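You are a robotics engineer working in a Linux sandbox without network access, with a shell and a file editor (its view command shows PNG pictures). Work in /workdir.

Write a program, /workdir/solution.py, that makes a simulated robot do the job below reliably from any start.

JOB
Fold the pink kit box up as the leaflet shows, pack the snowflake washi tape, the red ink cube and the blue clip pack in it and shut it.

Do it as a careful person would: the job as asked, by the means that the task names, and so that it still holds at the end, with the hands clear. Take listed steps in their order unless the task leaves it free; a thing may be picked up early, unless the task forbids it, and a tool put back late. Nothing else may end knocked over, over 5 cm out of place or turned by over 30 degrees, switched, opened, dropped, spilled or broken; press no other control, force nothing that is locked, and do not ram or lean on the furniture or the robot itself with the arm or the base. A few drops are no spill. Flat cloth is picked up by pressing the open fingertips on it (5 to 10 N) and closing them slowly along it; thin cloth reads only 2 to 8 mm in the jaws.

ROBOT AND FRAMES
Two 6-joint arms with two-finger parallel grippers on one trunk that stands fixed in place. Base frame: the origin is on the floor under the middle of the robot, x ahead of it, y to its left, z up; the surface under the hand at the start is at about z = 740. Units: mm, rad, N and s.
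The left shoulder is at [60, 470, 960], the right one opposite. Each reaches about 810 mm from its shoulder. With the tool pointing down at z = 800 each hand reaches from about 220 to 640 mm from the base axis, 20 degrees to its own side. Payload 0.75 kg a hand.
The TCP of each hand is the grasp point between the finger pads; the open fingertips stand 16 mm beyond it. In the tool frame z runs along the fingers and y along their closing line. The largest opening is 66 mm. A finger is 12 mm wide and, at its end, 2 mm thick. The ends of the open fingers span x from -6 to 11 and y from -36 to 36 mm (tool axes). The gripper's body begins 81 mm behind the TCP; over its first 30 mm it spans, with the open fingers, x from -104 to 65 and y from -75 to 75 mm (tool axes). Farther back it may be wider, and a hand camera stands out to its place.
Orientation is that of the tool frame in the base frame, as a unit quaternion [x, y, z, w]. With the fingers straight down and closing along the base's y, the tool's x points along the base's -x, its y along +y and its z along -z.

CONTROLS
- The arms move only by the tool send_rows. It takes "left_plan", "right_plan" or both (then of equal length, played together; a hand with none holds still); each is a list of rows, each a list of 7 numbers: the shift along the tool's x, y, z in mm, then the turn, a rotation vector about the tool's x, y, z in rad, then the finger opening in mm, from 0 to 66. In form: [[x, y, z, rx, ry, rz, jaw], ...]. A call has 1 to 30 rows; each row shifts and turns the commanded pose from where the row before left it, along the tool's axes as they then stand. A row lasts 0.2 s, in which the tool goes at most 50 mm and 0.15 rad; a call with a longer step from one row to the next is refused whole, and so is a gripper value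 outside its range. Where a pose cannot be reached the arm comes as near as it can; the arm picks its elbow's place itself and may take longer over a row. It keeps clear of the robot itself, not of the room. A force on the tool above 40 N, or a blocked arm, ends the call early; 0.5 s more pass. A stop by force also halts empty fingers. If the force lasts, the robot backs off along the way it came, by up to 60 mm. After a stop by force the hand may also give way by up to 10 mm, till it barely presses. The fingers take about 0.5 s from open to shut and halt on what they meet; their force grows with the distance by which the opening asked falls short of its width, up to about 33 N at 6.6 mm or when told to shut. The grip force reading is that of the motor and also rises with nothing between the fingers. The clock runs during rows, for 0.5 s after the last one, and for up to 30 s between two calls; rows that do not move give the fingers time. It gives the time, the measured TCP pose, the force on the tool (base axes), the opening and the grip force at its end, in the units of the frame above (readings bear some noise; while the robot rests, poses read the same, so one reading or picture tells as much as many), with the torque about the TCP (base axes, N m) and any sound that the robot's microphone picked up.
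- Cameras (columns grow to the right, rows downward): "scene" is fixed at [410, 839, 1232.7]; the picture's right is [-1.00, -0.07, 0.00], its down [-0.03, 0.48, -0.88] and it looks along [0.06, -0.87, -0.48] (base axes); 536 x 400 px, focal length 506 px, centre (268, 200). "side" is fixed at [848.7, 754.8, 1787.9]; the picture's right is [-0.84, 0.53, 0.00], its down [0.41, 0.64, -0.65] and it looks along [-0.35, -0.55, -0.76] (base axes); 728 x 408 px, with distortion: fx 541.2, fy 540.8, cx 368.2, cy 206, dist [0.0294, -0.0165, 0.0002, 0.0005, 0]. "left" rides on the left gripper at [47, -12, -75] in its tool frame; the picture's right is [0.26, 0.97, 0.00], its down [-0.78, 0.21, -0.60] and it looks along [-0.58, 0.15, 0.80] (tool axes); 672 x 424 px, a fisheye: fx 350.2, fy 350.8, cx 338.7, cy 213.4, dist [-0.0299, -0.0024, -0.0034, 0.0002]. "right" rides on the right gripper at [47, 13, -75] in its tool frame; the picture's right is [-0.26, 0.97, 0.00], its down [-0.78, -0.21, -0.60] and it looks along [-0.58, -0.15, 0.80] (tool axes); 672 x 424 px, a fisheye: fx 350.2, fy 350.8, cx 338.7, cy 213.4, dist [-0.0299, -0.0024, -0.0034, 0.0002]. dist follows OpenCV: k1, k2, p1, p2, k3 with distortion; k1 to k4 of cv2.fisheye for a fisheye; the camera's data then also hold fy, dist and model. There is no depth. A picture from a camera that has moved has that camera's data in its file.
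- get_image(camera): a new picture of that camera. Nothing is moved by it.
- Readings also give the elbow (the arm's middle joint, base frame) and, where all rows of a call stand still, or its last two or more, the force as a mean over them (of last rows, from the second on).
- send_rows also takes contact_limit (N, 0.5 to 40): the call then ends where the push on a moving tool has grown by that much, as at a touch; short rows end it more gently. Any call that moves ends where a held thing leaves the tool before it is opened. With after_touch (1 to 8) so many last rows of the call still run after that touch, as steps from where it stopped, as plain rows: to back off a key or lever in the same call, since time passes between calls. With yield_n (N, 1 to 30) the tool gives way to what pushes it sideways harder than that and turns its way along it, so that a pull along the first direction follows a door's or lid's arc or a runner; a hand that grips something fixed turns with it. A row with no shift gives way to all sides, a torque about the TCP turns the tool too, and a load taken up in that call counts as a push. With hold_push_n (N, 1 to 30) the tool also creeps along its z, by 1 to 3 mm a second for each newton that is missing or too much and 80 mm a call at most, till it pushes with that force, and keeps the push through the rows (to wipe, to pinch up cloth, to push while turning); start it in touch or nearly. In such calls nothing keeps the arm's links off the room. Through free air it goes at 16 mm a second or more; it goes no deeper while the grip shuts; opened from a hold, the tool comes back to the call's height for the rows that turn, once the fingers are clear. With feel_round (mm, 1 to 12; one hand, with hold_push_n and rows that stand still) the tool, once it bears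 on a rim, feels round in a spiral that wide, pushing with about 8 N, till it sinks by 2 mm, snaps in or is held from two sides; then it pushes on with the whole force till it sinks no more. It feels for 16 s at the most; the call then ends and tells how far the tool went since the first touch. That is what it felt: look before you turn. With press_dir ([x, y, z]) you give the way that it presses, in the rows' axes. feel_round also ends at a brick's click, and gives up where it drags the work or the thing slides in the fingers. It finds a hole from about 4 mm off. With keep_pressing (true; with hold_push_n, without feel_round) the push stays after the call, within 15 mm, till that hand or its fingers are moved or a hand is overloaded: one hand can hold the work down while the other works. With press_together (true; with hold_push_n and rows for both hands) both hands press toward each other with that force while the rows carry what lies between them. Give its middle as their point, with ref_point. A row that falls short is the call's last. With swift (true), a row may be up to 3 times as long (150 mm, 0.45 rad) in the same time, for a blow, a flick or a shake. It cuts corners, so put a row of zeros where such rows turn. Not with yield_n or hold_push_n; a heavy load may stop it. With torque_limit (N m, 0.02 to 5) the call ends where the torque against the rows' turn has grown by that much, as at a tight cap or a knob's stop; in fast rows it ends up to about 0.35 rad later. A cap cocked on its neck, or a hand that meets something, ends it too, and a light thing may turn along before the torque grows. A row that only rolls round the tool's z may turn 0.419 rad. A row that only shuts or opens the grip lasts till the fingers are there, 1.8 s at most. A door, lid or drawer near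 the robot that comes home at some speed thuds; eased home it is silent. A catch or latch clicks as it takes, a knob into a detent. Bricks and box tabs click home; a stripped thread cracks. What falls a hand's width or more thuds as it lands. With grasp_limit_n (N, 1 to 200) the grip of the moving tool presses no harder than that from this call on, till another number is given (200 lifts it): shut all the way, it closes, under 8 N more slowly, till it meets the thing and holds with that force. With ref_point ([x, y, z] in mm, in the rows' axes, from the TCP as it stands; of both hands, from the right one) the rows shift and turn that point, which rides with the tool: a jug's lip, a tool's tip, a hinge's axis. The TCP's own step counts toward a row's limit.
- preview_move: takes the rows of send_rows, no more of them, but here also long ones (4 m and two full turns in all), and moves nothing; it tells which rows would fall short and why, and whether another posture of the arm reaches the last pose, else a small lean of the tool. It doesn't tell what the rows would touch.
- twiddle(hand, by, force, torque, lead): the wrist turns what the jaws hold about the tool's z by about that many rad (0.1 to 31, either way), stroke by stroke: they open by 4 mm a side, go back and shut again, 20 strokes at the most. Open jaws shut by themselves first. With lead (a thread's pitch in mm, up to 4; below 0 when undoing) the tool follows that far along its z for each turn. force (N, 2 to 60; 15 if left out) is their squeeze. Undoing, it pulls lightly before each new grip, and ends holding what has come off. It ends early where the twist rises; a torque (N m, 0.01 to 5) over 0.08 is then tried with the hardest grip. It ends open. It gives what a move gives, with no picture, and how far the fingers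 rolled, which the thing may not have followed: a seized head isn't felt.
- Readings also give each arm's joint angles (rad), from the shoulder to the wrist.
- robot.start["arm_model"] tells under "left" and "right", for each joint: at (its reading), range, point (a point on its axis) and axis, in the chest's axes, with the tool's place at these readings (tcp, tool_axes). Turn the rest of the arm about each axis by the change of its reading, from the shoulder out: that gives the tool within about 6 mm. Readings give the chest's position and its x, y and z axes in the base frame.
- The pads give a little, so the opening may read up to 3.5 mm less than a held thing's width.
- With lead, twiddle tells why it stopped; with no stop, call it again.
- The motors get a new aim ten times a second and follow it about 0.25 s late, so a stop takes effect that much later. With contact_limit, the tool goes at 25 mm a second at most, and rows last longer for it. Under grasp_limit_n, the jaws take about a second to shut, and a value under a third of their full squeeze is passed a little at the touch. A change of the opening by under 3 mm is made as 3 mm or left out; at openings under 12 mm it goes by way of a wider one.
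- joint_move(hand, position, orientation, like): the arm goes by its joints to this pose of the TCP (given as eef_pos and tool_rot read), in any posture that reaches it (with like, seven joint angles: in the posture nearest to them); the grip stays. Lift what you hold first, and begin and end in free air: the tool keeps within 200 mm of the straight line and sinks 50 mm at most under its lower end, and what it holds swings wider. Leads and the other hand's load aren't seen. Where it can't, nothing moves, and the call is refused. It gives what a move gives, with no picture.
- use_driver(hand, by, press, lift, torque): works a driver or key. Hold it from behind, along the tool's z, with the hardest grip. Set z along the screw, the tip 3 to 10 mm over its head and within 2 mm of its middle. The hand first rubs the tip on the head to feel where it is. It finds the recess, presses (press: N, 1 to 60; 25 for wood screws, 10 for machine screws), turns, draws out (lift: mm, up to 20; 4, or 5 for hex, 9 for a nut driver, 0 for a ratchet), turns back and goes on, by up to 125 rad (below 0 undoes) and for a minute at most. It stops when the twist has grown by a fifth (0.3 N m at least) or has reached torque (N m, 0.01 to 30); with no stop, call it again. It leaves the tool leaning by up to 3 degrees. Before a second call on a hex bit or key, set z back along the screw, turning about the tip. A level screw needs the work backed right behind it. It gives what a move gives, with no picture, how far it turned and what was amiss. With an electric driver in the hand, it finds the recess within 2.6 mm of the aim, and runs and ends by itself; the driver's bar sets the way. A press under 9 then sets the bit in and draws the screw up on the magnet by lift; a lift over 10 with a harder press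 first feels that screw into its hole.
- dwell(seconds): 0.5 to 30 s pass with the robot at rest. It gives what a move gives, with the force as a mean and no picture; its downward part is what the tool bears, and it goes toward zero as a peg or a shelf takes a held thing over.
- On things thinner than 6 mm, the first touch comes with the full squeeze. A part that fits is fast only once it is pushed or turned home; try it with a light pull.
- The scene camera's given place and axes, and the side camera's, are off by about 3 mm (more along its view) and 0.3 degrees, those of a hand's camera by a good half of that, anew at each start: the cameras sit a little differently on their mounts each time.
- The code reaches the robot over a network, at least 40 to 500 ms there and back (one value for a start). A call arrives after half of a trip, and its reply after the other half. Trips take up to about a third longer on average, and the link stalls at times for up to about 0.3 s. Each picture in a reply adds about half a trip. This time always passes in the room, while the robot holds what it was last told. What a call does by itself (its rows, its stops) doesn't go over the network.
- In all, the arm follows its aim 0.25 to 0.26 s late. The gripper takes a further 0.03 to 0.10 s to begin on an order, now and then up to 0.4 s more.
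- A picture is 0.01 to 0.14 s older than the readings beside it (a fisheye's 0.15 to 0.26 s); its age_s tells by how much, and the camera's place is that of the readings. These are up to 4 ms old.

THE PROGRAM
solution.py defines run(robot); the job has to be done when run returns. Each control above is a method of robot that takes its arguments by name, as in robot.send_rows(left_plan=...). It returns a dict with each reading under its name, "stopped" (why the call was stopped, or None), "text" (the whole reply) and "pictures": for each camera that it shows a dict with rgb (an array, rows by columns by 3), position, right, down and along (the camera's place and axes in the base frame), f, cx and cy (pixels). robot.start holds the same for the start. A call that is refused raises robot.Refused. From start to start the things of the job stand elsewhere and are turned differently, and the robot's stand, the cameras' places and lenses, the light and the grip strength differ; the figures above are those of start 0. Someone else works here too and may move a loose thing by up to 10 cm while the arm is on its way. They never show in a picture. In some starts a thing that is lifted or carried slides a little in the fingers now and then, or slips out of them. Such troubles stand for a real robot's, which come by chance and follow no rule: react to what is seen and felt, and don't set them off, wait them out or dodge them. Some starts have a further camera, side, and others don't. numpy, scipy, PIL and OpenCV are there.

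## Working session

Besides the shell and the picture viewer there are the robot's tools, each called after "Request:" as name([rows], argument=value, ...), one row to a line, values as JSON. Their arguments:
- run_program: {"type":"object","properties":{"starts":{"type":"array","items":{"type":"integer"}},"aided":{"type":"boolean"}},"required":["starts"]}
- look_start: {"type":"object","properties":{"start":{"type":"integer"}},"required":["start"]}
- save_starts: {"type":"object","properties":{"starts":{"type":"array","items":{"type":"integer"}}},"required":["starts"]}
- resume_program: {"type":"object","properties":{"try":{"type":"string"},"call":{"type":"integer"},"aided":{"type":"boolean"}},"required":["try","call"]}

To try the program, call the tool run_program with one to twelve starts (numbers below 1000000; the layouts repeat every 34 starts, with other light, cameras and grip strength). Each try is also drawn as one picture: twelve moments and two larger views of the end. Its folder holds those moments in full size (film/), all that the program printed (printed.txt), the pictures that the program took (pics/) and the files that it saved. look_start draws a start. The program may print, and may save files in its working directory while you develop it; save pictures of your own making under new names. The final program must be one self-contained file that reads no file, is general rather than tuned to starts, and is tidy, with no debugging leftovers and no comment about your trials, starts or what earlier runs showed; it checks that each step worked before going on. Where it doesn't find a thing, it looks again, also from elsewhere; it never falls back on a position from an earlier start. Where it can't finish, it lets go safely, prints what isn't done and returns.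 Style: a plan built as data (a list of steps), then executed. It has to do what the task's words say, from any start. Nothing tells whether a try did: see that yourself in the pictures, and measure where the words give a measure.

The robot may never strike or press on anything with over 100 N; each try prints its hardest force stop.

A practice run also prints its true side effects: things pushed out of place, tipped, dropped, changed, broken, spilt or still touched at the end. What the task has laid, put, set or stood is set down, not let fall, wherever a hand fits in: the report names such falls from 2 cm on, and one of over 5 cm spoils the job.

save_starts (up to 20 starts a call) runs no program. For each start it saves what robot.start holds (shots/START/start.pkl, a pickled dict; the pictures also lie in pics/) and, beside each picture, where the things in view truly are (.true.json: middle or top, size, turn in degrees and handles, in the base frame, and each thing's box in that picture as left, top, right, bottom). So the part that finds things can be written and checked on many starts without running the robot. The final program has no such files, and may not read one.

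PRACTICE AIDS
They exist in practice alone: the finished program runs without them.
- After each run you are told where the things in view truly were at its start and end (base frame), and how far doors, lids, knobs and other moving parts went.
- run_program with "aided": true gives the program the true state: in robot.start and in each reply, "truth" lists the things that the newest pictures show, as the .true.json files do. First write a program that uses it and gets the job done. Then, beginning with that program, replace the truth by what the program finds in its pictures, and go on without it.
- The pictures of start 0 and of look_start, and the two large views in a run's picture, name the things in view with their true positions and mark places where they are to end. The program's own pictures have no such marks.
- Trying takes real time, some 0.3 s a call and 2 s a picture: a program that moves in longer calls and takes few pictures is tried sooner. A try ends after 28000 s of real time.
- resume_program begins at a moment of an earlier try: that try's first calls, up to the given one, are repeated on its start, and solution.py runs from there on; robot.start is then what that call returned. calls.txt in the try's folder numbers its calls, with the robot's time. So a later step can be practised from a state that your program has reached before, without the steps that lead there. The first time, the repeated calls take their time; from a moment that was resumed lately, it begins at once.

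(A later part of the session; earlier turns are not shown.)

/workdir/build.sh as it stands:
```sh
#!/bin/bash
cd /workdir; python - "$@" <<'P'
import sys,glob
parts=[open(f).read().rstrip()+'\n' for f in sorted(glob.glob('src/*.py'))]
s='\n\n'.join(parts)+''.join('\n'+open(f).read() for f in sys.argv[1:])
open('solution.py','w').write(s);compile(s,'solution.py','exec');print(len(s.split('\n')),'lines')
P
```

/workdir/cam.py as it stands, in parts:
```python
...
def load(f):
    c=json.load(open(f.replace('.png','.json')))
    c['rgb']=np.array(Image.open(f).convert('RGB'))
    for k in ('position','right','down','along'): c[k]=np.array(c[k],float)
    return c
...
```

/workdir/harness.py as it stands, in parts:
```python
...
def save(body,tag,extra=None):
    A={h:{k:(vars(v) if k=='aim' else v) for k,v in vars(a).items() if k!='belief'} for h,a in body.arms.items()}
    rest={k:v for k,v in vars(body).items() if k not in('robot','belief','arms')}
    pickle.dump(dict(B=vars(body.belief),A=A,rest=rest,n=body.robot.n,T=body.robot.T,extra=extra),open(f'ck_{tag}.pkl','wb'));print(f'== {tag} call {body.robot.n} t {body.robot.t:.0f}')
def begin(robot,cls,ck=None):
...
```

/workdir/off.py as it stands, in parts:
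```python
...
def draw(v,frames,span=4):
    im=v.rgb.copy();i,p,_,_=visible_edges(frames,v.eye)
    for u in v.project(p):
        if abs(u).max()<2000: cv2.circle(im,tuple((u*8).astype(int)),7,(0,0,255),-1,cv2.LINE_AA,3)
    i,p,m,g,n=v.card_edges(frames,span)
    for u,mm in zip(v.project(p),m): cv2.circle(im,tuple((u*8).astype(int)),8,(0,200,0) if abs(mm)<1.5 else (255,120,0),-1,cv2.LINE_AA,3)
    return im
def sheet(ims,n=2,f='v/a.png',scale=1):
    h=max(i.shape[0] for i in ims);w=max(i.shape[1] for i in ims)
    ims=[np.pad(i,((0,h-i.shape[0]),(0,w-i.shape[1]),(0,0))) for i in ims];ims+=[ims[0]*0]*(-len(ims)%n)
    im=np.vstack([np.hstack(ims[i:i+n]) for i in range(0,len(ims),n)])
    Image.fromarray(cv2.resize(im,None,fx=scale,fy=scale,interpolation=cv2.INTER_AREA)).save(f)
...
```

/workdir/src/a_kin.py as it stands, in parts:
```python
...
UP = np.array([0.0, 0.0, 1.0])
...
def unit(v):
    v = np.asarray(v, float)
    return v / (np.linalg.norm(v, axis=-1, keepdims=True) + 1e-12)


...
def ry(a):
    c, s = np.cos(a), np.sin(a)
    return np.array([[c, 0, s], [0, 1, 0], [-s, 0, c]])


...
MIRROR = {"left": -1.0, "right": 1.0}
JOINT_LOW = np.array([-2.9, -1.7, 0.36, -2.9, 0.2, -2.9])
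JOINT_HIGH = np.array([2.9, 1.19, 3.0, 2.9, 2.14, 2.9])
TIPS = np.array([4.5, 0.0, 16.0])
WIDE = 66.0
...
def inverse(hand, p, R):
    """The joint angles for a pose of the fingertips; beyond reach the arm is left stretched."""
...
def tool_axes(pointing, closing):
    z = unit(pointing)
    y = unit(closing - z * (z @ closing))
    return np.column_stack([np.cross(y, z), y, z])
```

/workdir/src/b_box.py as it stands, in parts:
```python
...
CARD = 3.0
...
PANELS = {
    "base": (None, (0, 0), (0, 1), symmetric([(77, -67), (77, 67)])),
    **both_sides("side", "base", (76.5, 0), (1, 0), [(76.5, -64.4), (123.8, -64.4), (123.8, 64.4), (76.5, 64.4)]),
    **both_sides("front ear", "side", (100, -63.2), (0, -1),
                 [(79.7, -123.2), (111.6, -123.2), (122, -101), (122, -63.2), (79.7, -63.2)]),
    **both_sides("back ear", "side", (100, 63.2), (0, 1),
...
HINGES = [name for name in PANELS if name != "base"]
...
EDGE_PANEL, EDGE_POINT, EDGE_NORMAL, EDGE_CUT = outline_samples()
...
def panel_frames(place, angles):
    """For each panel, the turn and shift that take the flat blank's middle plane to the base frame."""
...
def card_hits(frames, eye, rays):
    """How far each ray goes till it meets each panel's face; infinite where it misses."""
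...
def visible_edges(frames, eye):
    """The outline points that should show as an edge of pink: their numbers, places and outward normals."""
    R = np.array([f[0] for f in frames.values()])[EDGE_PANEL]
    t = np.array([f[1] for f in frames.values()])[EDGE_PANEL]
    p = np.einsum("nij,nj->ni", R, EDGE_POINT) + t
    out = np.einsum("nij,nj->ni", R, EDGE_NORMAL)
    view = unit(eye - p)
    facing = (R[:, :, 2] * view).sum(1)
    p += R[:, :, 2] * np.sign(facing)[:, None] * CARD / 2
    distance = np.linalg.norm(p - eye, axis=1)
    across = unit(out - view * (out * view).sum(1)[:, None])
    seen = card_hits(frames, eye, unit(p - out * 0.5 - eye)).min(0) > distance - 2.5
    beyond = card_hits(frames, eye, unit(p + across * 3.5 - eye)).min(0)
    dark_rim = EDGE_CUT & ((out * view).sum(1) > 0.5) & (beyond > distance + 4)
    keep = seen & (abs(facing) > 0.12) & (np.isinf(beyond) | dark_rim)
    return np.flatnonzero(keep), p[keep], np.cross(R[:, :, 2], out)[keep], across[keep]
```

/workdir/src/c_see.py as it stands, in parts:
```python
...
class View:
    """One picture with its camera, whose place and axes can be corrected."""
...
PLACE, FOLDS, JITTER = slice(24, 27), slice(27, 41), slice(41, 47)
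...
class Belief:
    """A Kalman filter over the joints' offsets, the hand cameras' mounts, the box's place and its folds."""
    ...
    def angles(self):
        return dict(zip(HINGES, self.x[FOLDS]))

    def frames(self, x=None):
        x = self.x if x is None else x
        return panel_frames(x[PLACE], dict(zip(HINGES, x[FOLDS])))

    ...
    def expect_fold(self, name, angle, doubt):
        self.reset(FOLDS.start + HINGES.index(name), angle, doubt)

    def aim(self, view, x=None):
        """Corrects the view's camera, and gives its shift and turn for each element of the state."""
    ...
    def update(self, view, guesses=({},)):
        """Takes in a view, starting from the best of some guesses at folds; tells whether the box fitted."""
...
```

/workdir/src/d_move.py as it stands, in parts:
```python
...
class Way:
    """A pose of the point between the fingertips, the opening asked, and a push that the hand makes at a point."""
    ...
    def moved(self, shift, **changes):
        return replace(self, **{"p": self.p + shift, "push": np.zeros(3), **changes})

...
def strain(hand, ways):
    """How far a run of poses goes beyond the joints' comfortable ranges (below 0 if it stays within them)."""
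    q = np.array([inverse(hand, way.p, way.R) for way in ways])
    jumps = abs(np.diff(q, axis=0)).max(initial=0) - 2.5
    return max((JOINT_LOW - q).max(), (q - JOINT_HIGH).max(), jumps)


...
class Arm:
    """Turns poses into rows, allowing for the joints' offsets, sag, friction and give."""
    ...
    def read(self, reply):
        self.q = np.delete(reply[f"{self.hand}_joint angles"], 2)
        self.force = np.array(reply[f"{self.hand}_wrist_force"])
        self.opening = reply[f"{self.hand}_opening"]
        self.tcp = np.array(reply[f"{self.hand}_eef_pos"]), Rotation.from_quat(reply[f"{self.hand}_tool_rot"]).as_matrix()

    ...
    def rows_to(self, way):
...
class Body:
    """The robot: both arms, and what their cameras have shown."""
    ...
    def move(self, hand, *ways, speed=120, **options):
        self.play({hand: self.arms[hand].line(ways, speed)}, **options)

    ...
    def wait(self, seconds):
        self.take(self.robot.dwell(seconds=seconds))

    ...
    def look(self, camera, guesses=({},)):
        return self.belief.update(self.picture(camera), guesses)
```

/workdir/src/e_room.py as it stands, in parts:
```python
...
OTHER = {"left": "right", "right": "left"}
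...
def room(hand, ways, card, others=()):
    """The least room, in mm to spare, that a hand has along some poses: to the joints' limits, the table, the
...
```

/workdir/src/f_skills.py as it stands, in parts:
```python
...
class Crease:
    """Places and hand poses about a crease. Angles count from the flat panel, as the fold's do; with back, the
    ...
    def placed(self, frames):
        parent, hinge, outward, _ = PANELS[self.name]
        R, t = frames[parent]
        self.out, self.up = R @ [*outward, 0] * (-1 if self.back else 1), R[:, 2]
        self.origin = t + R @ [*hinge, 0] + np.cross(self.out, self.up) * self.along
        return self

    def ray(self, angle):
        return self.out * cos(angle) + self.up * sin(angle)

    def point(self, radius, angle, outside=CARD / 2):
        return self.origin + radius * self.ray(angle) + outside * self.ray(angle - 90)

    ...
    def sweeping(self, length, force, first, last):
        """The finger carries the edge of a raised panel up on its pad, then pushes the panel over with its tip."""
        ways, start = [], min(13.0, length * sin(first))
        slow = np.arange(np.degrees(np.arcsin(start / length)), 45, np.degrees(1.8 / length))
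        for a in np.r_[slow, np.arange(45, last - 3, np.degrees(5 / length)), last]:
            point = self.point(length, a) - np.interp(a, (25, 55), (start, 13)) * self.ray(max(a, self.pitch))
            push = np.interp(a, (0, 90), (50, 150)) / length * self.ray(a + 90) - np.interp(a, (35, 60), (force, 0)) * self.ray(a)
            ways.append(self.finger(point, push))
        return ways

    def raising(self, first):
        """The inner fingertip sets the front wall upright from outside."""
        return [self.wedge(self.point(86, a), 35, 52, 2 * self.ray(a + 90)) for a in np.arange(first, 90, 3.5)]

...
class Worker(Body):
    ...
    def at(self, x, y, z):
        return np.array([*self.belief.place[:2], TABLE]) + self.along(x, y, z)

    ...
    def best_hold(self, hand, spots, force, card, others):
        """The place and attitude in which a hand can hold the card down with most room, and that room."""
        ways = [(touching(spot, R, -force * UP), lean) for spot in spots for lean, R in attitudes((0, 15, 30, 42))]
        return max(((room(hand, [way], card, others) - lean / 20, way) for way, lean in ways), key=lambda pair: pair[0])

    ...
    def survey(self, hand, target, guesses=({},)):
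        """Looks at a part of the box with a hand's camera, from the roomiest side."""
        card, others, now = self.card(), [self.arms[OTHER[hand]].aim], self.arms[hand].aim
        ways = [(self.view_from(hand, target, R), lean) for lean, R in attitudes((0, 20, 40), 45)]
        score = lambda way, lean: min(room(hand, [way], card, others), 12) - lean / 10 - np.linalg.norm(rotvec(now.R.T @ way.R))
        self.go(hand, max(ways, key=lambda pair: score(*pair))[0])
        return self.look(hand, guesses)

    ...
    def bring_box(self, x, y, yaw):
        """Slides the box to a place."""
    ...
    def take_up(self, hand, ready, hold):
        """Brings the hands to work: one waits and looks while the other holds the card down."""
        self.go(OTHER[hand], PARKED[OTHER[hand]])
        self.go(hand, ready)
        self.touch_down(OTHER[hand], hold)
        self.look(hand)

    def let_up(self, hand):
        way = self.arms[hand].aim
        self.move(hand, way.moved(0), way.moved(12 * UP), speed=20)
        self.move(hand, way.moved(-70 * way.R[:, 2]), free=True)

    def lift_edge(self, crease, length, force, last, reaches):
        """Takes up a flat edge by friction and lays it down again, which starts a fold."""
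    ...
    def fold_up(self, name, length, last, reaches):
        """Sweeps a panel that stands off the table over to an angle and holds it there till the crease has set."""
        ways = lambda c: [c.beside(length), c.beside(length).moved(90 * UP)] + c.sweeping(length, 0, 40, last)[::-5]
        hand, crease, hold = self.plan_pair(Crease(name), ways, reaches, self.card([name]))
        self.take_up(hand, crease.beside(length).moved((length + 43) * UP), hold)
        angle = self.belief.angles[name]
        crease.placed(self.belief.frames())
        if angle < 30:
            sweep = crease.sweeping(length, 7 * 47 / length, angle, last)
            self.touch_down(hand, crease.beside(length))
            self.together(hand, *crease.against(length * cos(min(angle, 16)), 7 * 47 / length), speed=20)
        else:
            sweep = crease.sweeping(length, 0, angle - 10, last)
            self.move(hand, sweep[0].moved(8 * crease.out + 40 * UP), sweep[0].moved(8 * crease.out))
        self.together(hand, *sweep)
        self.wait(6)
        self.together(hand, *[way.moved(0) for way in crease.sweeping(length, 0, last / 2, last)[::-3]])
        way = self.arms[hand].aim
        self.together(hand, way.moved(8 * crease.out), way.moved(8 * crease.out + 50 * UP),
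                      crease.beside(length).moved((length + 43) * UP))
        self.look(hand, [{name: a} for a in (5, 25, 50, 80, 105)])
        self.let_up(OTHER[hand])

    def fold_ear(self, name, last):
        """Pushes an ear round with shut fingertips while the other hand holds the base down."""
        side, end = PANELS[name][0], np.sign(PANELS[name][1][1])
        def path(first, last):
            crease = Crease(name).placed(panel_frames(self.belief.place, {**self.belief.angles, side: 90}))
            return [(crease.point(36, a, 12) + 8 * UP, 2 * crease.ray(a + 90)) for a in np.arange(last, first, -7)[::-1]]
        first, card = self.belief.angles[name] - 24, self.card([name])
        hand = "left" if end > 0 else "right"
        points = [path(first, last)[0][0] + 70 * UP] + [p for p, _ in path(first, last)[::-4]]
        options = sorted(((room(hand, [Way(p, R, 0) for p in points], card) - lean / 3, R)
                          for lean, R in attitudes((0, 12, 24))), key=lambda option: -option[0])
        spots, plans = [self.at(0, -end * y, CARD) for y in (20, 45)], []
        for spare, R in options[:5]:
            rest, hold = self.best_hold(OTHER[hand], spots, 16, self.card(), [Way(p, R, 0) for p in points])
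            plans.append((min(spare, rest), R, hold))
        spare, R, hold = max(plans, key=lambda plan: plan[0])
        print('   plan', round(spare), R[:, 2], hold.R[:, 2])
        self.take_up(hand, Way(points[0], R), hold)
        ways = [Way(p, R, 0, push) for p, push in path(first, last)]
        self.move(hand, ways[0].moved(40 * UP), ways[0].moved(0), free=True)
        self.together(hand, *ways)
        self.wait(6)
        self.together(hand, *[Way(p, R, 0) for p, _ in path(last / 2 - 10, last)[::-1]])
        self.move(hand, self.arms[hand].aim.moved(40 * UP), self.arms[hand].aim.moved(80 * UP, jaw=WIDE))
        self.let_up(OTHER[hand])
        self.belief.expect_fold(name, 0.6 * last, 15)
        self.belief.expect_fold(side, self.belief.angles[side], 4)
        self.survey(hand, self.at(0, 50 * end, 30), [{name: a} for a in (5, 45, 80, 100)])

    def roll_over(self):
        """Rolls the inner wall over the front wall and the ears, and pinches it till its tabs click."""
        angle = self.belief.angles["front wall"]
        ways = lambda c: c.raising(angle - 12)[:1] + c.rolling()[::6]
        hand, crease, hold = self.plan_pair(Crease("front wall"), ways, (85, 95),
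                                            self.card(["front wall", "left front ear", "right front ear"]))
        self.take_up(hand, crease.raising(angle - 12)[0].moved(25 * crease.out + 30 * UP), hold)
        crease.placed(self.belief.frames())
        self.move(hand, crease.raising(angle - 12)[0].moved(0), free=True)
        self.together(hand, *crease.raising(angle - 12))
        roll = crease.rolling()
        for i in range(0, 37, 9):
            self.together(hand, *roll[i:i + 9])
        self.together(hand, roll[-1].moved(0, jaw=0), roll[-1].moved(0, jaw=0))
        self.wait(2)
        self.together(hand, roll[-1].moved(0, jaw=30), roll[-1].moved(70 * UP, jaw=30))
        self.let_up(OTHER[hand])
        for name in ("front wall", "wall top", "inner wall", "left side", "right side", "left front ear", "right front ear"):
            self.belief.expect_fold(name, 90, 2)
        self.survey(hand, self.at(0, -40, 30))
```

Request:
resume_program(try="033_start29", call=153, aided=true)

```text
start 29: the program ran to its end; ended at 599 s after 96 calls; force stops 0; side effects: kb board was pushed out of place; picture: runs/034_start29/film.png
truly, at the start (base frame, mm): pink kit box middle [396.0, 140.0, 741.0], turned -16.0 degrees; snowflake washi tape middle [475.0, -236.0, 757.0], turned -97.0 degrees; pink kit box inside top [396.0, 142.0, 743.0], turned -16.0 degrees; red ink cube middle [400.0, -213.0, 757.0], turned 71.0 degrees; blue clip pack middle [336.0, -166.0, 757.0], turned 57.0 degrees; goods board middle [403.0, -205.0, 744.0], turned 63.0 degrees; pink kit box front wall middle [371.0, 53.0, 741.0], turned to -0.0 degrees (shut 90.0, open 0.0); pink kit box left front ear middle [275.0, 78.0, 741.0], turned to -0.0 degrees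 (shut 90.0, open 0.0); pink kit box wall top middle [364.0, 27.0, 741.0], turned to -0.0 degrees (shut 90.0, open 0.0); pink kit box inner wall middle [357.0, 2.0, 741.0], turned to 0.0 degrees (shut 90.0, open 0.0); pink kit box left side middle [299.0, 167.0, 741.0], turned to -0.0 degrees (shut 90.0, open 0.0); pink kit box right front ear middle [467.0, 24.0, 741.0], turned to -0.0 degrees (shut 90.0, open 0.0); pink kit box back wall middle [420.0, 227.0, 741.0], turned to -0.0 degrees (shut 90.0, open 0.0); pink kit box right side middle [492.0, 113.0, 741.0], turned to -0.0 degrees (shut 90.0, open 0.0); pink kit box left back ear middle [324.0, 254.0, 741.0], turned to 0.0 degrees (shut 90.0, open 0.0); pink kit box right back ear middle [516.0, 200.0, 741.0], turned to 0.0 degrees (shut 90.0, open 0.0)
truly, at the end (base frame, mm): pink kit box middle [387.0, 44.0, 742.0], turned 1.0 degrees; snowflake washi tape middle [474.0, -326.0, 757.0], turned -93.0 degrees; pink kit box inside top [387.0, 46.0, 743.0], turned 1.0 degrees; red ink cube middle [398.0, -304.0, 757.0], turned 75.0 degrees; blue clip pack middle [331.0, -263.0, 757.0], turned 61.0 degrees; pink kit box front wall middle [388.0, -46.0, 742.0], turned to 0.9 degrees (shut 90.0, open 0.0); pink kit box right front ear middle [470.0, -47.0, 765.0], turned to -1.3 degrees (shut 90.0, open 0.0); pink kit box wall top middle [388.0, -73.0, 742.0], turned to 0.8 degrees (shut 90.0, open 0.0); pink kit box inner wall middle [389.0, -99.0, 743.0], turned to 0.8 degrees (shut 90.0, open 0.0); pink kit box left front ear middle [308.0, -49.0, 765.0], turned to -1.3 degrees (shut 90.0, open 0.0); pink kit box right side middle [468.0, 45.0, 765.0], turned to 79.6 degrees (shut 90.0, open 0.0); pink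 kit box left side middle [307.0, 43.0, 765.0], turned to 81.8 degrees (shut 90.0, open 0.0); pink kit box right back ear middle [466.0, 135.0, 765.0], turned to 1.0 degrees (shut 90.0, open 0.0); pink kit box back wall middle [386.0, 135.0, 742.0], turned to -0.0 degrees (shut 90.0, open 0.0); pink kit box left back ear middle [306.0, 133.0, 765.0], turned to 0.3 degrees (shut 90.0, open 0.0); pink kit box lid middle [385.0, 220.0, 741.0], turned to 0.0 degrees (shut 90.0, open 0.0)
truly, parts that move: pink kit box front wall turns from 90 (shut) to 0 (open) degrees: -0 at the start, -0 to 0.9 on the way, 0.9 at the end; pink kit box left front ear turns from 90 (shut) to 0 (open) degrees: -0 at the start, -1.3 to -0 on the way, -1.3 at the end; pink kit box wall top turns from 90 (shut) to 0 (open) degrees: -0 at the start, -0.1 to 0.8 on the way, 0.8 at the end; pink kit box inner wall turns from 90 (shut) to 0 (open) degrees: 0 at the start, 0 to 0.8 on the way, 0.8 at the end; pink kit box left side turns from 90 (shut) to 0 (open) degrees: -0 at the start, -0 to 126.2 on the way, 81.8 at the end; pink kit box right front ear turns from 90 (shut) to 0 (open) degrees: -0 at the start, -6 to 0.2 on the way, -1.3 at the end; pink kit box back wall turns from 90 (shut) to 0 (open) degrees: -0 at the start, -0 to -0 on the way, -0 at the end; pink kit box right side turns from 90 (shut) to 0 (open) degrees: -0 at the start, -0 to 136.1 on the way, 79.6 at the end
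   plan 4 left Crease(name='right side', back=False, along=0.0, flip=1, pitch=76.0, gap=40.0, tilt=-38) [ 0.   0.5 -0.9]
   look 159 left ok (83, 83) [352.8  50.7   4.9] 
163 fold_up:1025 l 353,47,5 ls=81 rs=11 rlw=1 |@102,0,9 e -3,0,1 F 5,2,4 o40.3
165 fold_up:1029 l 353,47,5 rs=134 |@35,-1,34 e 4,-1,4 F 2,-0,5 o39.8
167 fold_up:1031 l 353,47,5 rfe=-1 rs=65 rbe=-1 |@99,-2,10 e -2,-2,1 F -3,3,3 o40.1
168 fold_up:1033 l 353,47,5 rs=64 |@112,-2,98 e -1,-2,-0 F -0,-1,-1 o39.6
   look 169 left ok (69, 71) [352.6  50.8   4.9] 
== b call 171 t 394
   look 178 scene ok (193, 246) [368.6  43.4  -0.6] 
   look 180 left ok (189, 188) [365.6  42.   -0.4] 
   look 187 scene ok (260, 318) [385.8  48.    0.2] 
   look 189 left ok (210, 224) [384.6  46.9   0.5] 
== s3 call 189 t 429
   plan 26 [ 0.   0.2 -1. ] [-0.  -0.5 -0.9]
   look 195 right ok (253, 255) [383.1  47.    0.4] 
197 fold_ear:1058 r 386,46,2 lfe=-1 ls=126 lbe=-1 |@-60,-33,33 e -12,6,-0 F -4,-3,2 o0.0
199 fold_ear:1060 r 386,46,2 ls=82 |@-45,-87,32 e 1,-1,-1 F 2,5,-2 o0.0
200 fold_ear:1061 r 386,46,2  |@-47,-87,112 e -0,-1,-1 F 0,-0,-2 o66.0
   look 204 right ok (133, 188) [383.8  47.6   0.5] lfe=80/-1
   plan 20 [ 0.4  0.2 -0.9] [-0.2 -0.4 -0.9]
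   look 210 right ok (32, 49) [384.4  47.5   0.6] lfe=80/-1
212 fold_ear:1058 r 386,46,2  |@49,-40,34 e 2,-1,1 F -2,-4,1 o0.0
214 fold_ear:1060 r 386,46,2  |@46,-86,33 e -1,1,-0 F 3,3,-2 o0.0
215 fold_ear:1061 r 386,46,2  |@46,-86,112 e -0,0,-1 F -1,0,-3 o66.0
   look 219 right ok (159, 203) [384.7  47.7   0.7] lfe=79/-1
   plan 15 [ 0.  0. -1.] [-0.2  0.4 -0.9]
   look 225 left ok (83, 105) [383.5  48.    0.9] lfe=79/-1
227 fold_ear:1058 l 387,45,1 ls=124 lbe=-0 |@-55,34,34 e -8,-5,1 F -3,4,1 o0.0
229 fold_ear:1060 l 387,45,1 ls=82 |@-47,85,32 e -1,-1,-1 F 2,-4,-2 o0.0
230 fold_ear:1061 l 387,45,1  |@-46,86,114 e 0,-1,1 F -0,0,-2 o65.5
   look 234 left ok (170, 177) [383.6  47.7   0.9] lfe=79/-1
   plan 15 [-0.1 -0.2 -1. ] [-0.2  0.4 -0.9]
   look 240 left ok (154, 156) [383.3  48.    0.9] lfe=79/-1
242 fold_ear:1058 l 387,45,1 rs=80 rbe=1 |@48,39,33 e 1,0,0 F -2,3,1 o0.0
244 fold_ear:1060 l 387,45,1  |@45,86,32 e -2,-1,-1 F 3,-3,-1 o0.0
245 fold_ear:1061 l 387,45,1  |@45,86,112 e -1,-1,-1 F -1,-0,-2 o66.0
   look 249 left ok (146, 175) [383.4  47.9   1. ] rs=64/80 lfe=79/-1 rbe=5/1
== ears call 249 t 598
```

```bash
cd /workdir
python - <<'P'
s=open('src/f_skills.py').read()
s=s.replace('''        for a in np.r_[slow, np.arange(45, last - 3, np.degrees(5 / length)), last]:
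''','''        angles = np.r_[slow, np.arange(45, last - 3, np.degrees(5 / length)), last]
        for a in angles[angles > first - 2]:
''')
s=s.replace('''    def raising(self''','''    def pinching(self, radius, angle, height, jaw=0.0):
        """The fingers come along an upright crease and hold its panel by the faces."""
        return Way(self.point(radius, angle, 0) + height * UP, tool_axes(-UP, self.flip * self.ray(angle + 90))
                   @ ry(np.radians(self.tilt)), jaw)

    def raising(self''')
old=s[s.index('    def fold_ear('):s.index('    def roll_over(')]
new='''    def fold_ear(self, name, last):
        """Pinches an ear from above and turns it round while the other hand holds the blank down."""
        side, end = PANELS[name][0], np.sign(PANELS[name][1][1])
        upright = lambda: panel_frames(self.belief.place, {**self.belief.angles, side: 90})
        turning = lambda c, first, last, n: [c.pinching(42, a, 2) for a in np.linspace(first, last, n)]
        over = lambda c: replace(c).placed(self.belief.frames()).pinching(42, self.belief.angles[name], 2, 32)
        hand, card, plans = "left" if end > 0 else "right", self.card([name, side]), []
        for crease in (Crease(name, flip=flip, tilt=tilt).placed(upright()) for flip in (1, -1) for tilt in (-12, 0, 12)):
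            ways = [over(crease).moved(75 * UP)] + turning(crease, self.belief.angles[name], last, 7)
            spare = room(hand, ways, card) - abs(crease.tilt) / 3
            if spare > -8:
                spots = [self.at(0, -end * y, CARD) for y in (45, 90, 135)]
                rest, hold = self.best_hold(OTHER[hand], spots, 16, self.card(), ways)
                plans.append((min(spare, rest), crease, hold))
        spare, crease, hold = max(plans, key=lambda plan: plan[0])
        print('   plan', round(spare), crease, hold.R[:, 2], hold.p - self.at(0, 0, 0))
        self.take_up(hand, over(crease).moved(75 * UP, jaw=WIDE), hold)
        way, turns = over(crease), turning(crease.placed(upright()), self.belief.angles[name], last, 20)
        self.move(hand, way.moved(30 * UP), way, speed=60, free=True)
        self.move(hand, turns[0].moved(0, jaw=12), turns[0], turns[0], turns[0])
        self.move(hand, *turns)
        self.wait(6)
        self.move(hand, *turning(crease, last, 0.6 * last, 9))
        way = self.arms[hand].aim
        self.move(hand, way.moved(0, jaw=26), way.moved(0, jaw=26), way.moved(40 * UP, jaw=26), way.moved(75 * UP, jaw=WIDE))
        self.let_up(OTHER[hand])
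        self.belief.expect_fold(name, 0.6 * last, 15)
        self.belief.expect_fold(side, self.belief.angles[side], 4)
        self.survey(hand, self.at(0, 50 * end, 30), [{name: a} for a in (5, 45, 80, 100)])

'''
s=s.replace(old,new)
open('src/f_skills.py','w').write(s)
P
cat > x4.py <<'P'
def run(robot):
    b=begin(robot,Worker,'/workdir/runs/034_start29/ck_ears.pkl');B=b.belief;T=b.robot.T;QUIET.update(['let_up'])
    for n in HINGES: B.expect_fold(n,80 if 'side' in n else 0,2)
    for n in('left front ear','right front ear','left back ear','right back ear'):
        b.fold_ear(n,146)
    save(b,'ears')
P
./build.sh harness.py x4.py
```

```text
1176 lines
```

Request:
resume_program(try="034_start29", call=249, aided=true)

```text
start 29: the program crashed; ended at 647 s after 17 calls; force stops 0; side effects: kb board was pushed out of place; picture: runs/035_start29/film.png
truly, at the start (base frame, mm): pink kit box middle [396.0, 140.0, 741.0], turned -16.0 degrees; snowflake washi tape middle [475.0, -236.0, 757.0], turned -97.0 degrees; pink kit box inside top [396.0, 142.0, 743.0], turned -16.0 degrees; red ink cube middle [400.0, -213.0, 757.0], turned 71.0 degrees; blue clip pack middle [336.0, -166.0, 757.0], turned 57.0 degrees; goods board middle [403.0, -205.0, 744.0], turned 63.0 degrees; pink kit box front wall middle [371.0, 53.0, 741.0], turned to -0.0 degrees (shut 90.0, open 0.0); pink kit box left front ear middle [275.0, 78.0, 741.0], turned to -0.0 degrees (shut 90.0, open 0.0); pink kit box wall top middle [364.0, 27.0, 741.0], turned to -0.0 degrees (shut 90.0, open 0.0); pink kit box inner wall middle [357.0, 2.0, 741.0], turned to 0.0 degrees (shut 90.0, open 0.0); pink kit box left side middle [299.0, 167.0, 741.0],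 turned to -0.0 degrees (shut 90.0, open 0.0); pink kit box right front ear middle [467.0, 24.0, 741.0], turned to -0.0 degrees (shut 90.0, open 0.0); pink kit box back wall middle [420.0, 227.0, 741.0], turned to -0.0 degrees (shut 90.0, open 0.0); pink kit box right side middle [492.0, 113.0, 741.0], turned to -0.0 degrees (shut 90.0, open 0.0); pink kit box left back ear middle [324.0, 254.0, 741.0], turned to 0.0 degrees (shut 90.0, open 0.0); pink kit box right back ear middle [516.0, 200.0, 741.0], turned to 0.0 degrees (shut 90.0, open 0.0)
truly, at the end (base frame, mm): pink kit box middle [385.0, 45.0, 742.0], turned 1.0 degrees; snowflake washi tape middle [474.0, -326.0, 757.0], turned -93.0 degrees; pink kit box inside top [385.0, 46.0, 743.0], turned 1.0 degrees; red ink cube middle [398.0, -304.0, 757.0], turned 75.0 degrees; blue clip pack middle [331.0, -263.0, 757.0], turned 61.0 degrees; pink kit box lid middle [383.0, 220.0, 741.0], turned to 0.5 degrees (shut 90.0, open 0.0); pink kit box right lid wing middle [473.0, 224.0, 742.0], turned to 1.3 degrees (shut 90.0, open 0.0); pink kit box lid flap middle [382.0, 300.0, 742.0], turned to 0.0 degrees (shut 90.0, open 0.0); pink kit box back wall middle [384.0, 135.0, 742.0], turned to -0.7 degrees (shut 90.0, open 0.0); pink kit box right back ear middle [465.0, 135.0, 765.0], turned to 1.0 degrees (shut 90.0, open 0.0); pink kit box left lid wing middle [294.0, 222.0, 742.0], turned to 0.1 degrees (shut 90.0, open 0.0); pink kit box left back ear middle [305.0, 133.0, 765.0], turned to 0.3 degrees (shut 90.0, open 0.0); pink kit box left front ear middle [335.0, -21.0, 769.0], turned to 85.9 degrees (shut 90.0, open 0.0); pink kit box left side middle [306.0, 44.0, 765.0], turned to 82.1 degrees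 (shut 90.0, open 0.0); pink kit box right side middle [466.0, 46.0, 765.0], turned to 79.6 degrees (shut 90.0, open 0.0); pink kit box front wall middle [386.0, -46.0, 742.0], turned to 0.7 degrees (shut 90.0, open 0.0)
truly, parts that move: pink kit box front wall turns from 90 (shut) to 0 (open) degrees: -0 at the start, -0 to 0.9 on the way, 0.7 at the end; pink kit box left front ear turns from 90 (shut) to 0 (open) degrees: -0 at the start, -1.5 to 145.9 on the way, 85.9 at the end; pink kit box wall top turns from 90 (shut) to 0 (open) degrees: -0 at the start, -0.1 to 0.8 on the way, 0.7 at the end; pink kit box inner wall turns from 90 (shut) to 0 (open) degrees: 0 at the start, 0 to 0.8 on the way, 0.8 at the end; pink kit box left side turns from 90 (shut) to 0 (open) degrees: -0 at the start, -0 to 126.2 on the way, 82.1 at the end; pink kit box right front ear turns from 90 (shut) to 0 (open) degrees: -0 at the start, -6 to 0.2 on the way, -1.3 at the end; pink kit box back wall turns from 90 (shut) to 0 (open) degrees: -0 at the start, -2.1 to -0 on the way, -0.7 at the end; pink kit box right side turns from 90 (shut) to 0 (open) degrees: -0 at the start, -0 to 136.1 on the way, 79.6 at the end
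   plan 23 Crease(name='left front ear', back=False, along=0.0, flip=1, pitch=76.0, gap=40.0, tilt=0) [-0.2 -0.4 -0.9] [ -2.2 135.    4.9]
   look 255 right ok (67, 68) [383.4  47.9   1. ] 
257 fold_ear:1063 r 387,44,1 lfe=-2 ls=90 rfe=-1 rs=80 rbe=1 rlw=1 |@-77,-105,26 e 0,-0,-1 F -2,-2,1 o1.9
259 fold_ear:1064 r 387,44,1 z2 t0 lfe=145 bw=-2 lid=2 |@-52,-27,29 e 1,1,2 F -1,-2,-0 o1.9
261 fold_ear:1066 r 386,44,1 z2 t0 lfe=87 bw=-1 lid=1 |@-33,-65,28 e 1,-0,1 F 3,5,-2 o1.9
262 fold_ear:1068 r 386,44,1 lfe=86 ls=82 |@-35,-67,103 e -0,-2,1 F 1,-0,-2 o65.8
   look 266 right ok (157, 186) [383.4  47.9   0.9] lfe=5/86
Traceback (most recent call last):
  File "solution.py", line 1174, in run
    b.fold_ear(n,146)
    ~~~~~~~~~~^^^^^^^
  File "solution.py", line 1058, in fold_ear
    spare, crease, hold = max(plans, key=lambda plan: plan[0])
                          ~~~^^^^^^^^^^^^^^^^^^^^^^^^^^^^^^^^^
ValueError: max() iterable argument is empty
```

```bash
cd /workdir; cat > t16.py <<'P'
from off import *
import sys
ims=[]
for f in sys.argv[1:]:
    d=pickle.load(open(f,'rb'));v=View(d['camera'],d['pic']);ims.append(v.rgb)
    ims.append(cv2.imread(f.replace('look_','ov_').replace('.pkl',f"_{d['camera']}.jpg"))[...,::-1])
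sheet(ims,2)
P
python t16.py runs/035*/look_266.pkl runs/034*/look_204.pkl
```

```text
(no output)
```

View /workdir/v/a.png

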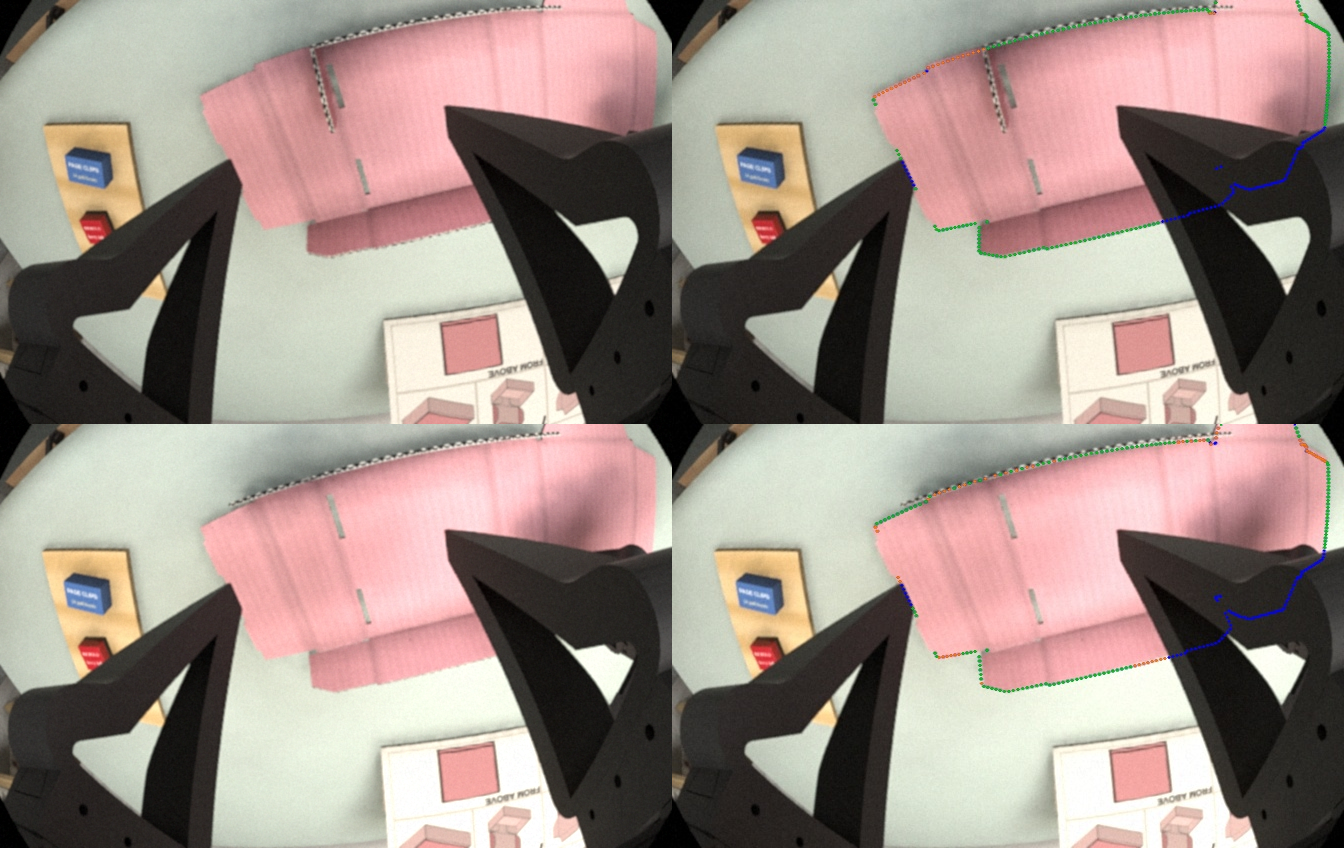

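```bash
cd /workdir; python - <<'P'
s=open('src/b_box.py').read()
old=s[s.index("    across = unit(out - view"):]
new='''    rim = EDGE_CUT & ((out * view).sum(1) > 0.5)
    across = out - R[:, :, 2] * (np.sign(facing) * rim)[:, None]
    across = unit(across - view * (across * view).sum(1)[:, None])
    seen, within, beyond = (card_hits(frames, eye, unit(p + shift - eye)).min(0) for shift in (-0.5 * out, -2 * across, 3.5 * across))
    keep = (seen > distance - 2.5) & np.where(rim, np.isfinite(within) & (beyond > distance + 4), (abs(facing) > 0.12) & np.isinf(beyond))
    return np.flatnonzero(keep), p[keep], np.cross(R[:, :, 2], out)[keep], across[keep]
'''
open('src/b_box.py','w').write(s.replace(old,new))
s=open('src/a_kin.py').read()
s=s.replace("0.2, -2.9])","0.2, -3.04])").replace("2.14, 2.9])","2.14, 3.04])")
open('src/a_kin.py','w').write(s)
P
cat > dry.py <<'P'
"dry run of run() in an x-file: perfect arms, no pictures"
from off import *
class FakeRobot:
    n=0;T={};t=0
def begin(robot,cls,ck):
    d=pickle.load(open(ck,'rb'));b=cls.__new__(cls);vars(b).update(d['rest']);b.robot=FakeRobot()
    b.belief=Belief.__new__(Belief);vars(b.belief).update(d['B']);b.arms={}
    for h,v in d['A'].items():
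        a=b.arms[h]=Arm.__new__(Arm);vars(a).update(v);a.aim=Way(**v['aim']);a.belief=b.belief
    return b
def _play(b,steps,free=False,**o):
    for h,ways in steps.items():
        a=b.arms[h];s=strain(h,ways)
        if s>0.03: print('   STRAIN',h,round(s,2),sys._getframe(2).f_code.co_name,sys._getframe(2).f_lineno)
        for w in ways: a.rows_to(w)
        a.q=a.q_aim.copy();a.opening=max(a.aim.jaw,2.0)
Body.play=_play;Body.wait=lambda b,s:None;Body.look=lambda b,c,g=None:True
QUIET=set();AUTO=[0]
def save(*a):pass
def show(*a):pass
if __name__=='__main__':
    exec(open(sys.argv[1]).read());t=time.time();run(None);print('dry ok',round(time.time()-t,1))
P
cat > t16.py <<'P'
from off import *
ims=[]
for f in sys.argv[1:]:
    d=pickle.load(open(f,'rb'));v=View(d['camera'],d['pic']);B=Belief(d['mounts']);B.x,B.P=d['x'].copy(),d['P'].copy()
    ok=B.update(v,d['guesses']);T=d['T'];sd=np.sqrt(np.diag(B.P))[FOLDS]
    print(f[5:8],f[-7:-4],ok,B.quality,B.place*[1,1,57.3],' '.join(f"{k}={a:.0f}~{s:.0f}/{T[k]['now']:.0f}" for (k,a),s in zip(B.angles.items(),sd) if k in T and (abs(a-T[k]['now'])>2 or s>1.5)))
    ims.append(draw(v,B.frames()))
sheet(ims[:6],2)
P
python t16.py runs/035*/look_266.pkl runs/034*/look_{204,219,234,249,169}.pkl runs/033*/look_{133,142,168,202}.pkl; python dry.py x4.py
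```

```text
035 266 True (211, 240) [383.36  47.93   0.94] right back ear=0~2/1 wall top=1~2/1 inner wall=1~2/1 lid=0~2/0 right lid wing=0~2/1 left lid wing=-0~2/0 lid flap=-0~2/0
034 204 True (183, 243) [383.89  47.61   0.54] left front ear=2~1/-1
034 219 True (157, 198) [384.66  47.74   0.66] right side=67~1/64 left side=80~1/82 right front ear=-3~2/-2 left front ear=101~2/-1
034 234 True (176, 193) [383.54  47.78   0.92] right front ear=-3~2/-2 left front ear=92~1/-1 left back ear=0~2/0
034 249 True (147, 185) [383.35  47.91   0.95] right side=64~4/80 right front ear=-3~2/-1 left front ear=79~2/-1 right back ear=5~12/1
034 169 True (69, 71) [352.64  50.78   4.94] 
033 133 True (307, 365) [396.9   58.64  13.58] 
033 142 False (71, 262) [336.8   45.49   6.48] 
033 168 True (73, 72) [352.69  50.47   4.92] 
033 202 True (46, 54) [352.44  50.33   4.93] right side=67~1/63
   plan 26 Crease(name='left front ear', back=False, along=0.0, flip=1, pitch=76.0, gap=40.0, tilt=-12) [-0.22 -0.13 -0.97] [ -2.24 134.98   4.31]Traceback (most recent call last):
  File "/workdir/dry.py", line 22, in <module>
    exec(open(sys.argv[1]).read());t=time.time();run(None);print('dry ok',round(time.time()-t,1))
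                                                 ~~~^^^^^^
  File "<string>", line 5, in run
  File "/workdir/src/f_skills.py", line 330, in fold_ear
    spare, crease, hold = max(plans, key=lambda plan: plan[0])
                          ~~~^^^^^^^^^^^^^^^^^^^^^^^^^^^^^^^^^
ValueError: max() iterable argument is empty
```

```bash
cd /workdir; cat > t17.py <<'P'
from dry import *
b=begin(None,Worker,'/workdir/runs/034_start29/ck_ears.pkl');B=b.belief
for n in HINGES: B.expect_fold(n,80 if 'side' in n else 0,2)
for name in('right front ear','right back ear','left back ear'):
  side=PANELS[name][0];hand='right' if 'front' in name else 'left'
  for flip in(1,-1):
    c=Crease(name,flip=flip).placed(panel_frames(B.place,{**B.angles,side:90}));ways=[c.pinching(42,a,2) for a in np.linspace(0,146,4)]
    print(name,flip,[round(room(hand,[w],b.card([name,side]))) for w in ways],np.array([inverse(hand,w.p,w.R) for w in ways]).T[[2,4,5]].ravel())
P
python t17.py
```

```text
right front ear 1 [14, 20, 10, -116] [ 0.78  0.88  0.7   0.2   1.32  1.26  1.36  1.61 -0.78  0.12  1.01  1.87]
right front ear -1 [18, 2, 13, -116] [ 0.85  0.97  0.76  0.2   1.28  1.22  1.33  1.61  2.35 -3.02 -2.12 -1.26]
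right back ear 1 [30, -107, 30, 30] [ 1.36  1.46  1.35  1.1   1.03  0.98  1.03  1.16  2.25 -3.11 -2.2  -1.33]
right back ear -1 [30, 30, 30, 30] [ 1.33  1.4   1.32  1.11  1.04  1.01  1.05  1.15 -0.88  0.03  0.93  1.79]
left back ear 1 [30, 30, 30, -109] [ 1.87  1.75  1.6   1.54  0.78  0.84  0.91  0.94 -0.63 -1.52 -2.34 -3.13]
left back ear -1 [30, 30, 30, 30] [1.9  1.75 1.57 1.49 0.76 0.84 0.92 0.96 2.5  1.6  0.79 0.01]
```

```bash
cd /workdir; cat > x4.py <<'P'
def run(robot):
    b=begin(robot,Worker,'/workdir/runs/034_start29/ck_ears.pkl');B=b.belief;T=b.robot.T;QUIET.update(['let_up','fold_ear'])
    for n in HINGES: B.expect_fold(n,80 if 'side' in n else 0,1)
    b.bring_box(358,15,0)
    for n in('left front ear','right front ear','left back ear','right back ear'):
        b.fold_ear(n,146);show(b,'ear')
    save(b,'ears')
    b.lift_edge(Crease('front wall'),98.2,7,36,(85,100,115));save(b,'fl')
    b.fold_up('front wall',98.2,92,(85,100,115));save(b,'fw')
    b.roll_over();save(b,'roll')
P
sed -i 's/^Body.play=_play;/Body.play=_play;Body.picture=None;/' dry.py
python dry.py x4.py; ./build.sh harness.py x4.py
```

```text
   plan 22 Crease(name='left front ear', back=False, along=0.0, flip=1, pitch=76.0, gap=40.0, tilt=0) [-0.25 -0.43 -0.87] [ -1.88 134.99   4.9 ]
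   plan 16 Crease(name='right front ear', back=False, along=0.0, flip=1, pitch=76.0, gap=40.0, tilt=0) [ 0.  0. -1.] [ -1.88 134.99   3.  ]
   plan 22 Crease(name='left back ear', back=False, along=0.0, flip=-1, pitch=76.0, gap=40.0, tilt=0) [-0.25  0.43 -0.87] [   1.88 -134.99    4.9 ]
   plan 28 Crease(name='right back ear', back=False, along=0.0, flip=-1, pitch=76.0, gap=40.0, tilt=0) [ 0.  0. -1.] [   1.88 -134.99    3.  ]
   plan 30 right Crease(name='front wall', back=False, along=0.0, flip=1, pitch=76.0, gap=40.0, tilt=0) [ 0.  0. -1.]
   plan 7 right Crease(name='front wall', back=False, along=0.0, flip=-1, pitch=76.0, gap=40.0, tilt=22) [-0.   -0.5  -0.87]
   plan -99 None None None
1180 linesTraceback (most recent call last):
  File "/workdir/dry.py", line 22, in <module>
    exec(open(sys.argv[1]).read());t=time.time();run(None);print('dry ok',round(time.time()-t,1))
                                                 ~~~^^^^^^
  File "<string>", line 10, in run
  File "/workdir/src/f_skills.py", line 350, in roll_over
    hand, crease, hold = self.plan_pair(Crease("front wall"), ways, (85, 95),
                         ~~~~~~~~~~~~~~^^^^^^^^^^^^^^^^^^^^^^^^^^^^^^^^^^^^^^
                                        self.card(["front wall", "left front ear", "right front ear"]))
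                                        ^^^^^^^^^^^^^^^^^^^^^^^^^^^^^^^^^^^^^^^^^^^^^^^^^^^^^^^^^^^^^^^
  File "/workdir/src/f_skills.py", line 249, in plan_pair
    raise Trouble("there is no room for both hands")
off.Trouble: there is no room for both hands
```

```bash
cd /workdir; python - <<'P'
s=open('src/f_skills.py').read()
s=s.replace("        self.look(hand, [{name: a} for a in (5, 25, 50, 80, 105)])","        self.belief.expect_fold(name, 0.6 * last, 15)\n        self.look(hand, [{name: a} for a in (5, 25, 50, 80, 105)])")
open('src/f_skills.py','w').write(s)
P
python dry.py x4.py 2>&1 | tail -4|cut -c1-200; ./build.sh harness.py x4.py
```

```text
   plan 30 right Crease(name='front wall', back=False, along=0.0, flip=1, pitch=76.0, gap=40.0, tilt=0) [ 0.  0. -1.]
   plan 7 right Crease(name='front wall', back=False, along=0.0, flip=-1, pitch=76.0, gap=40.0, tilt=22) [-0.   -0.5  -0.87]
   plan 4 right Crease(name='front wall', back=False, along=0.0, flip=-1, pitch=76.0, gap=40.0, tilt=22) [ 0.67 -0.   -0.74]
dry ok 11.9
1181 lines
```

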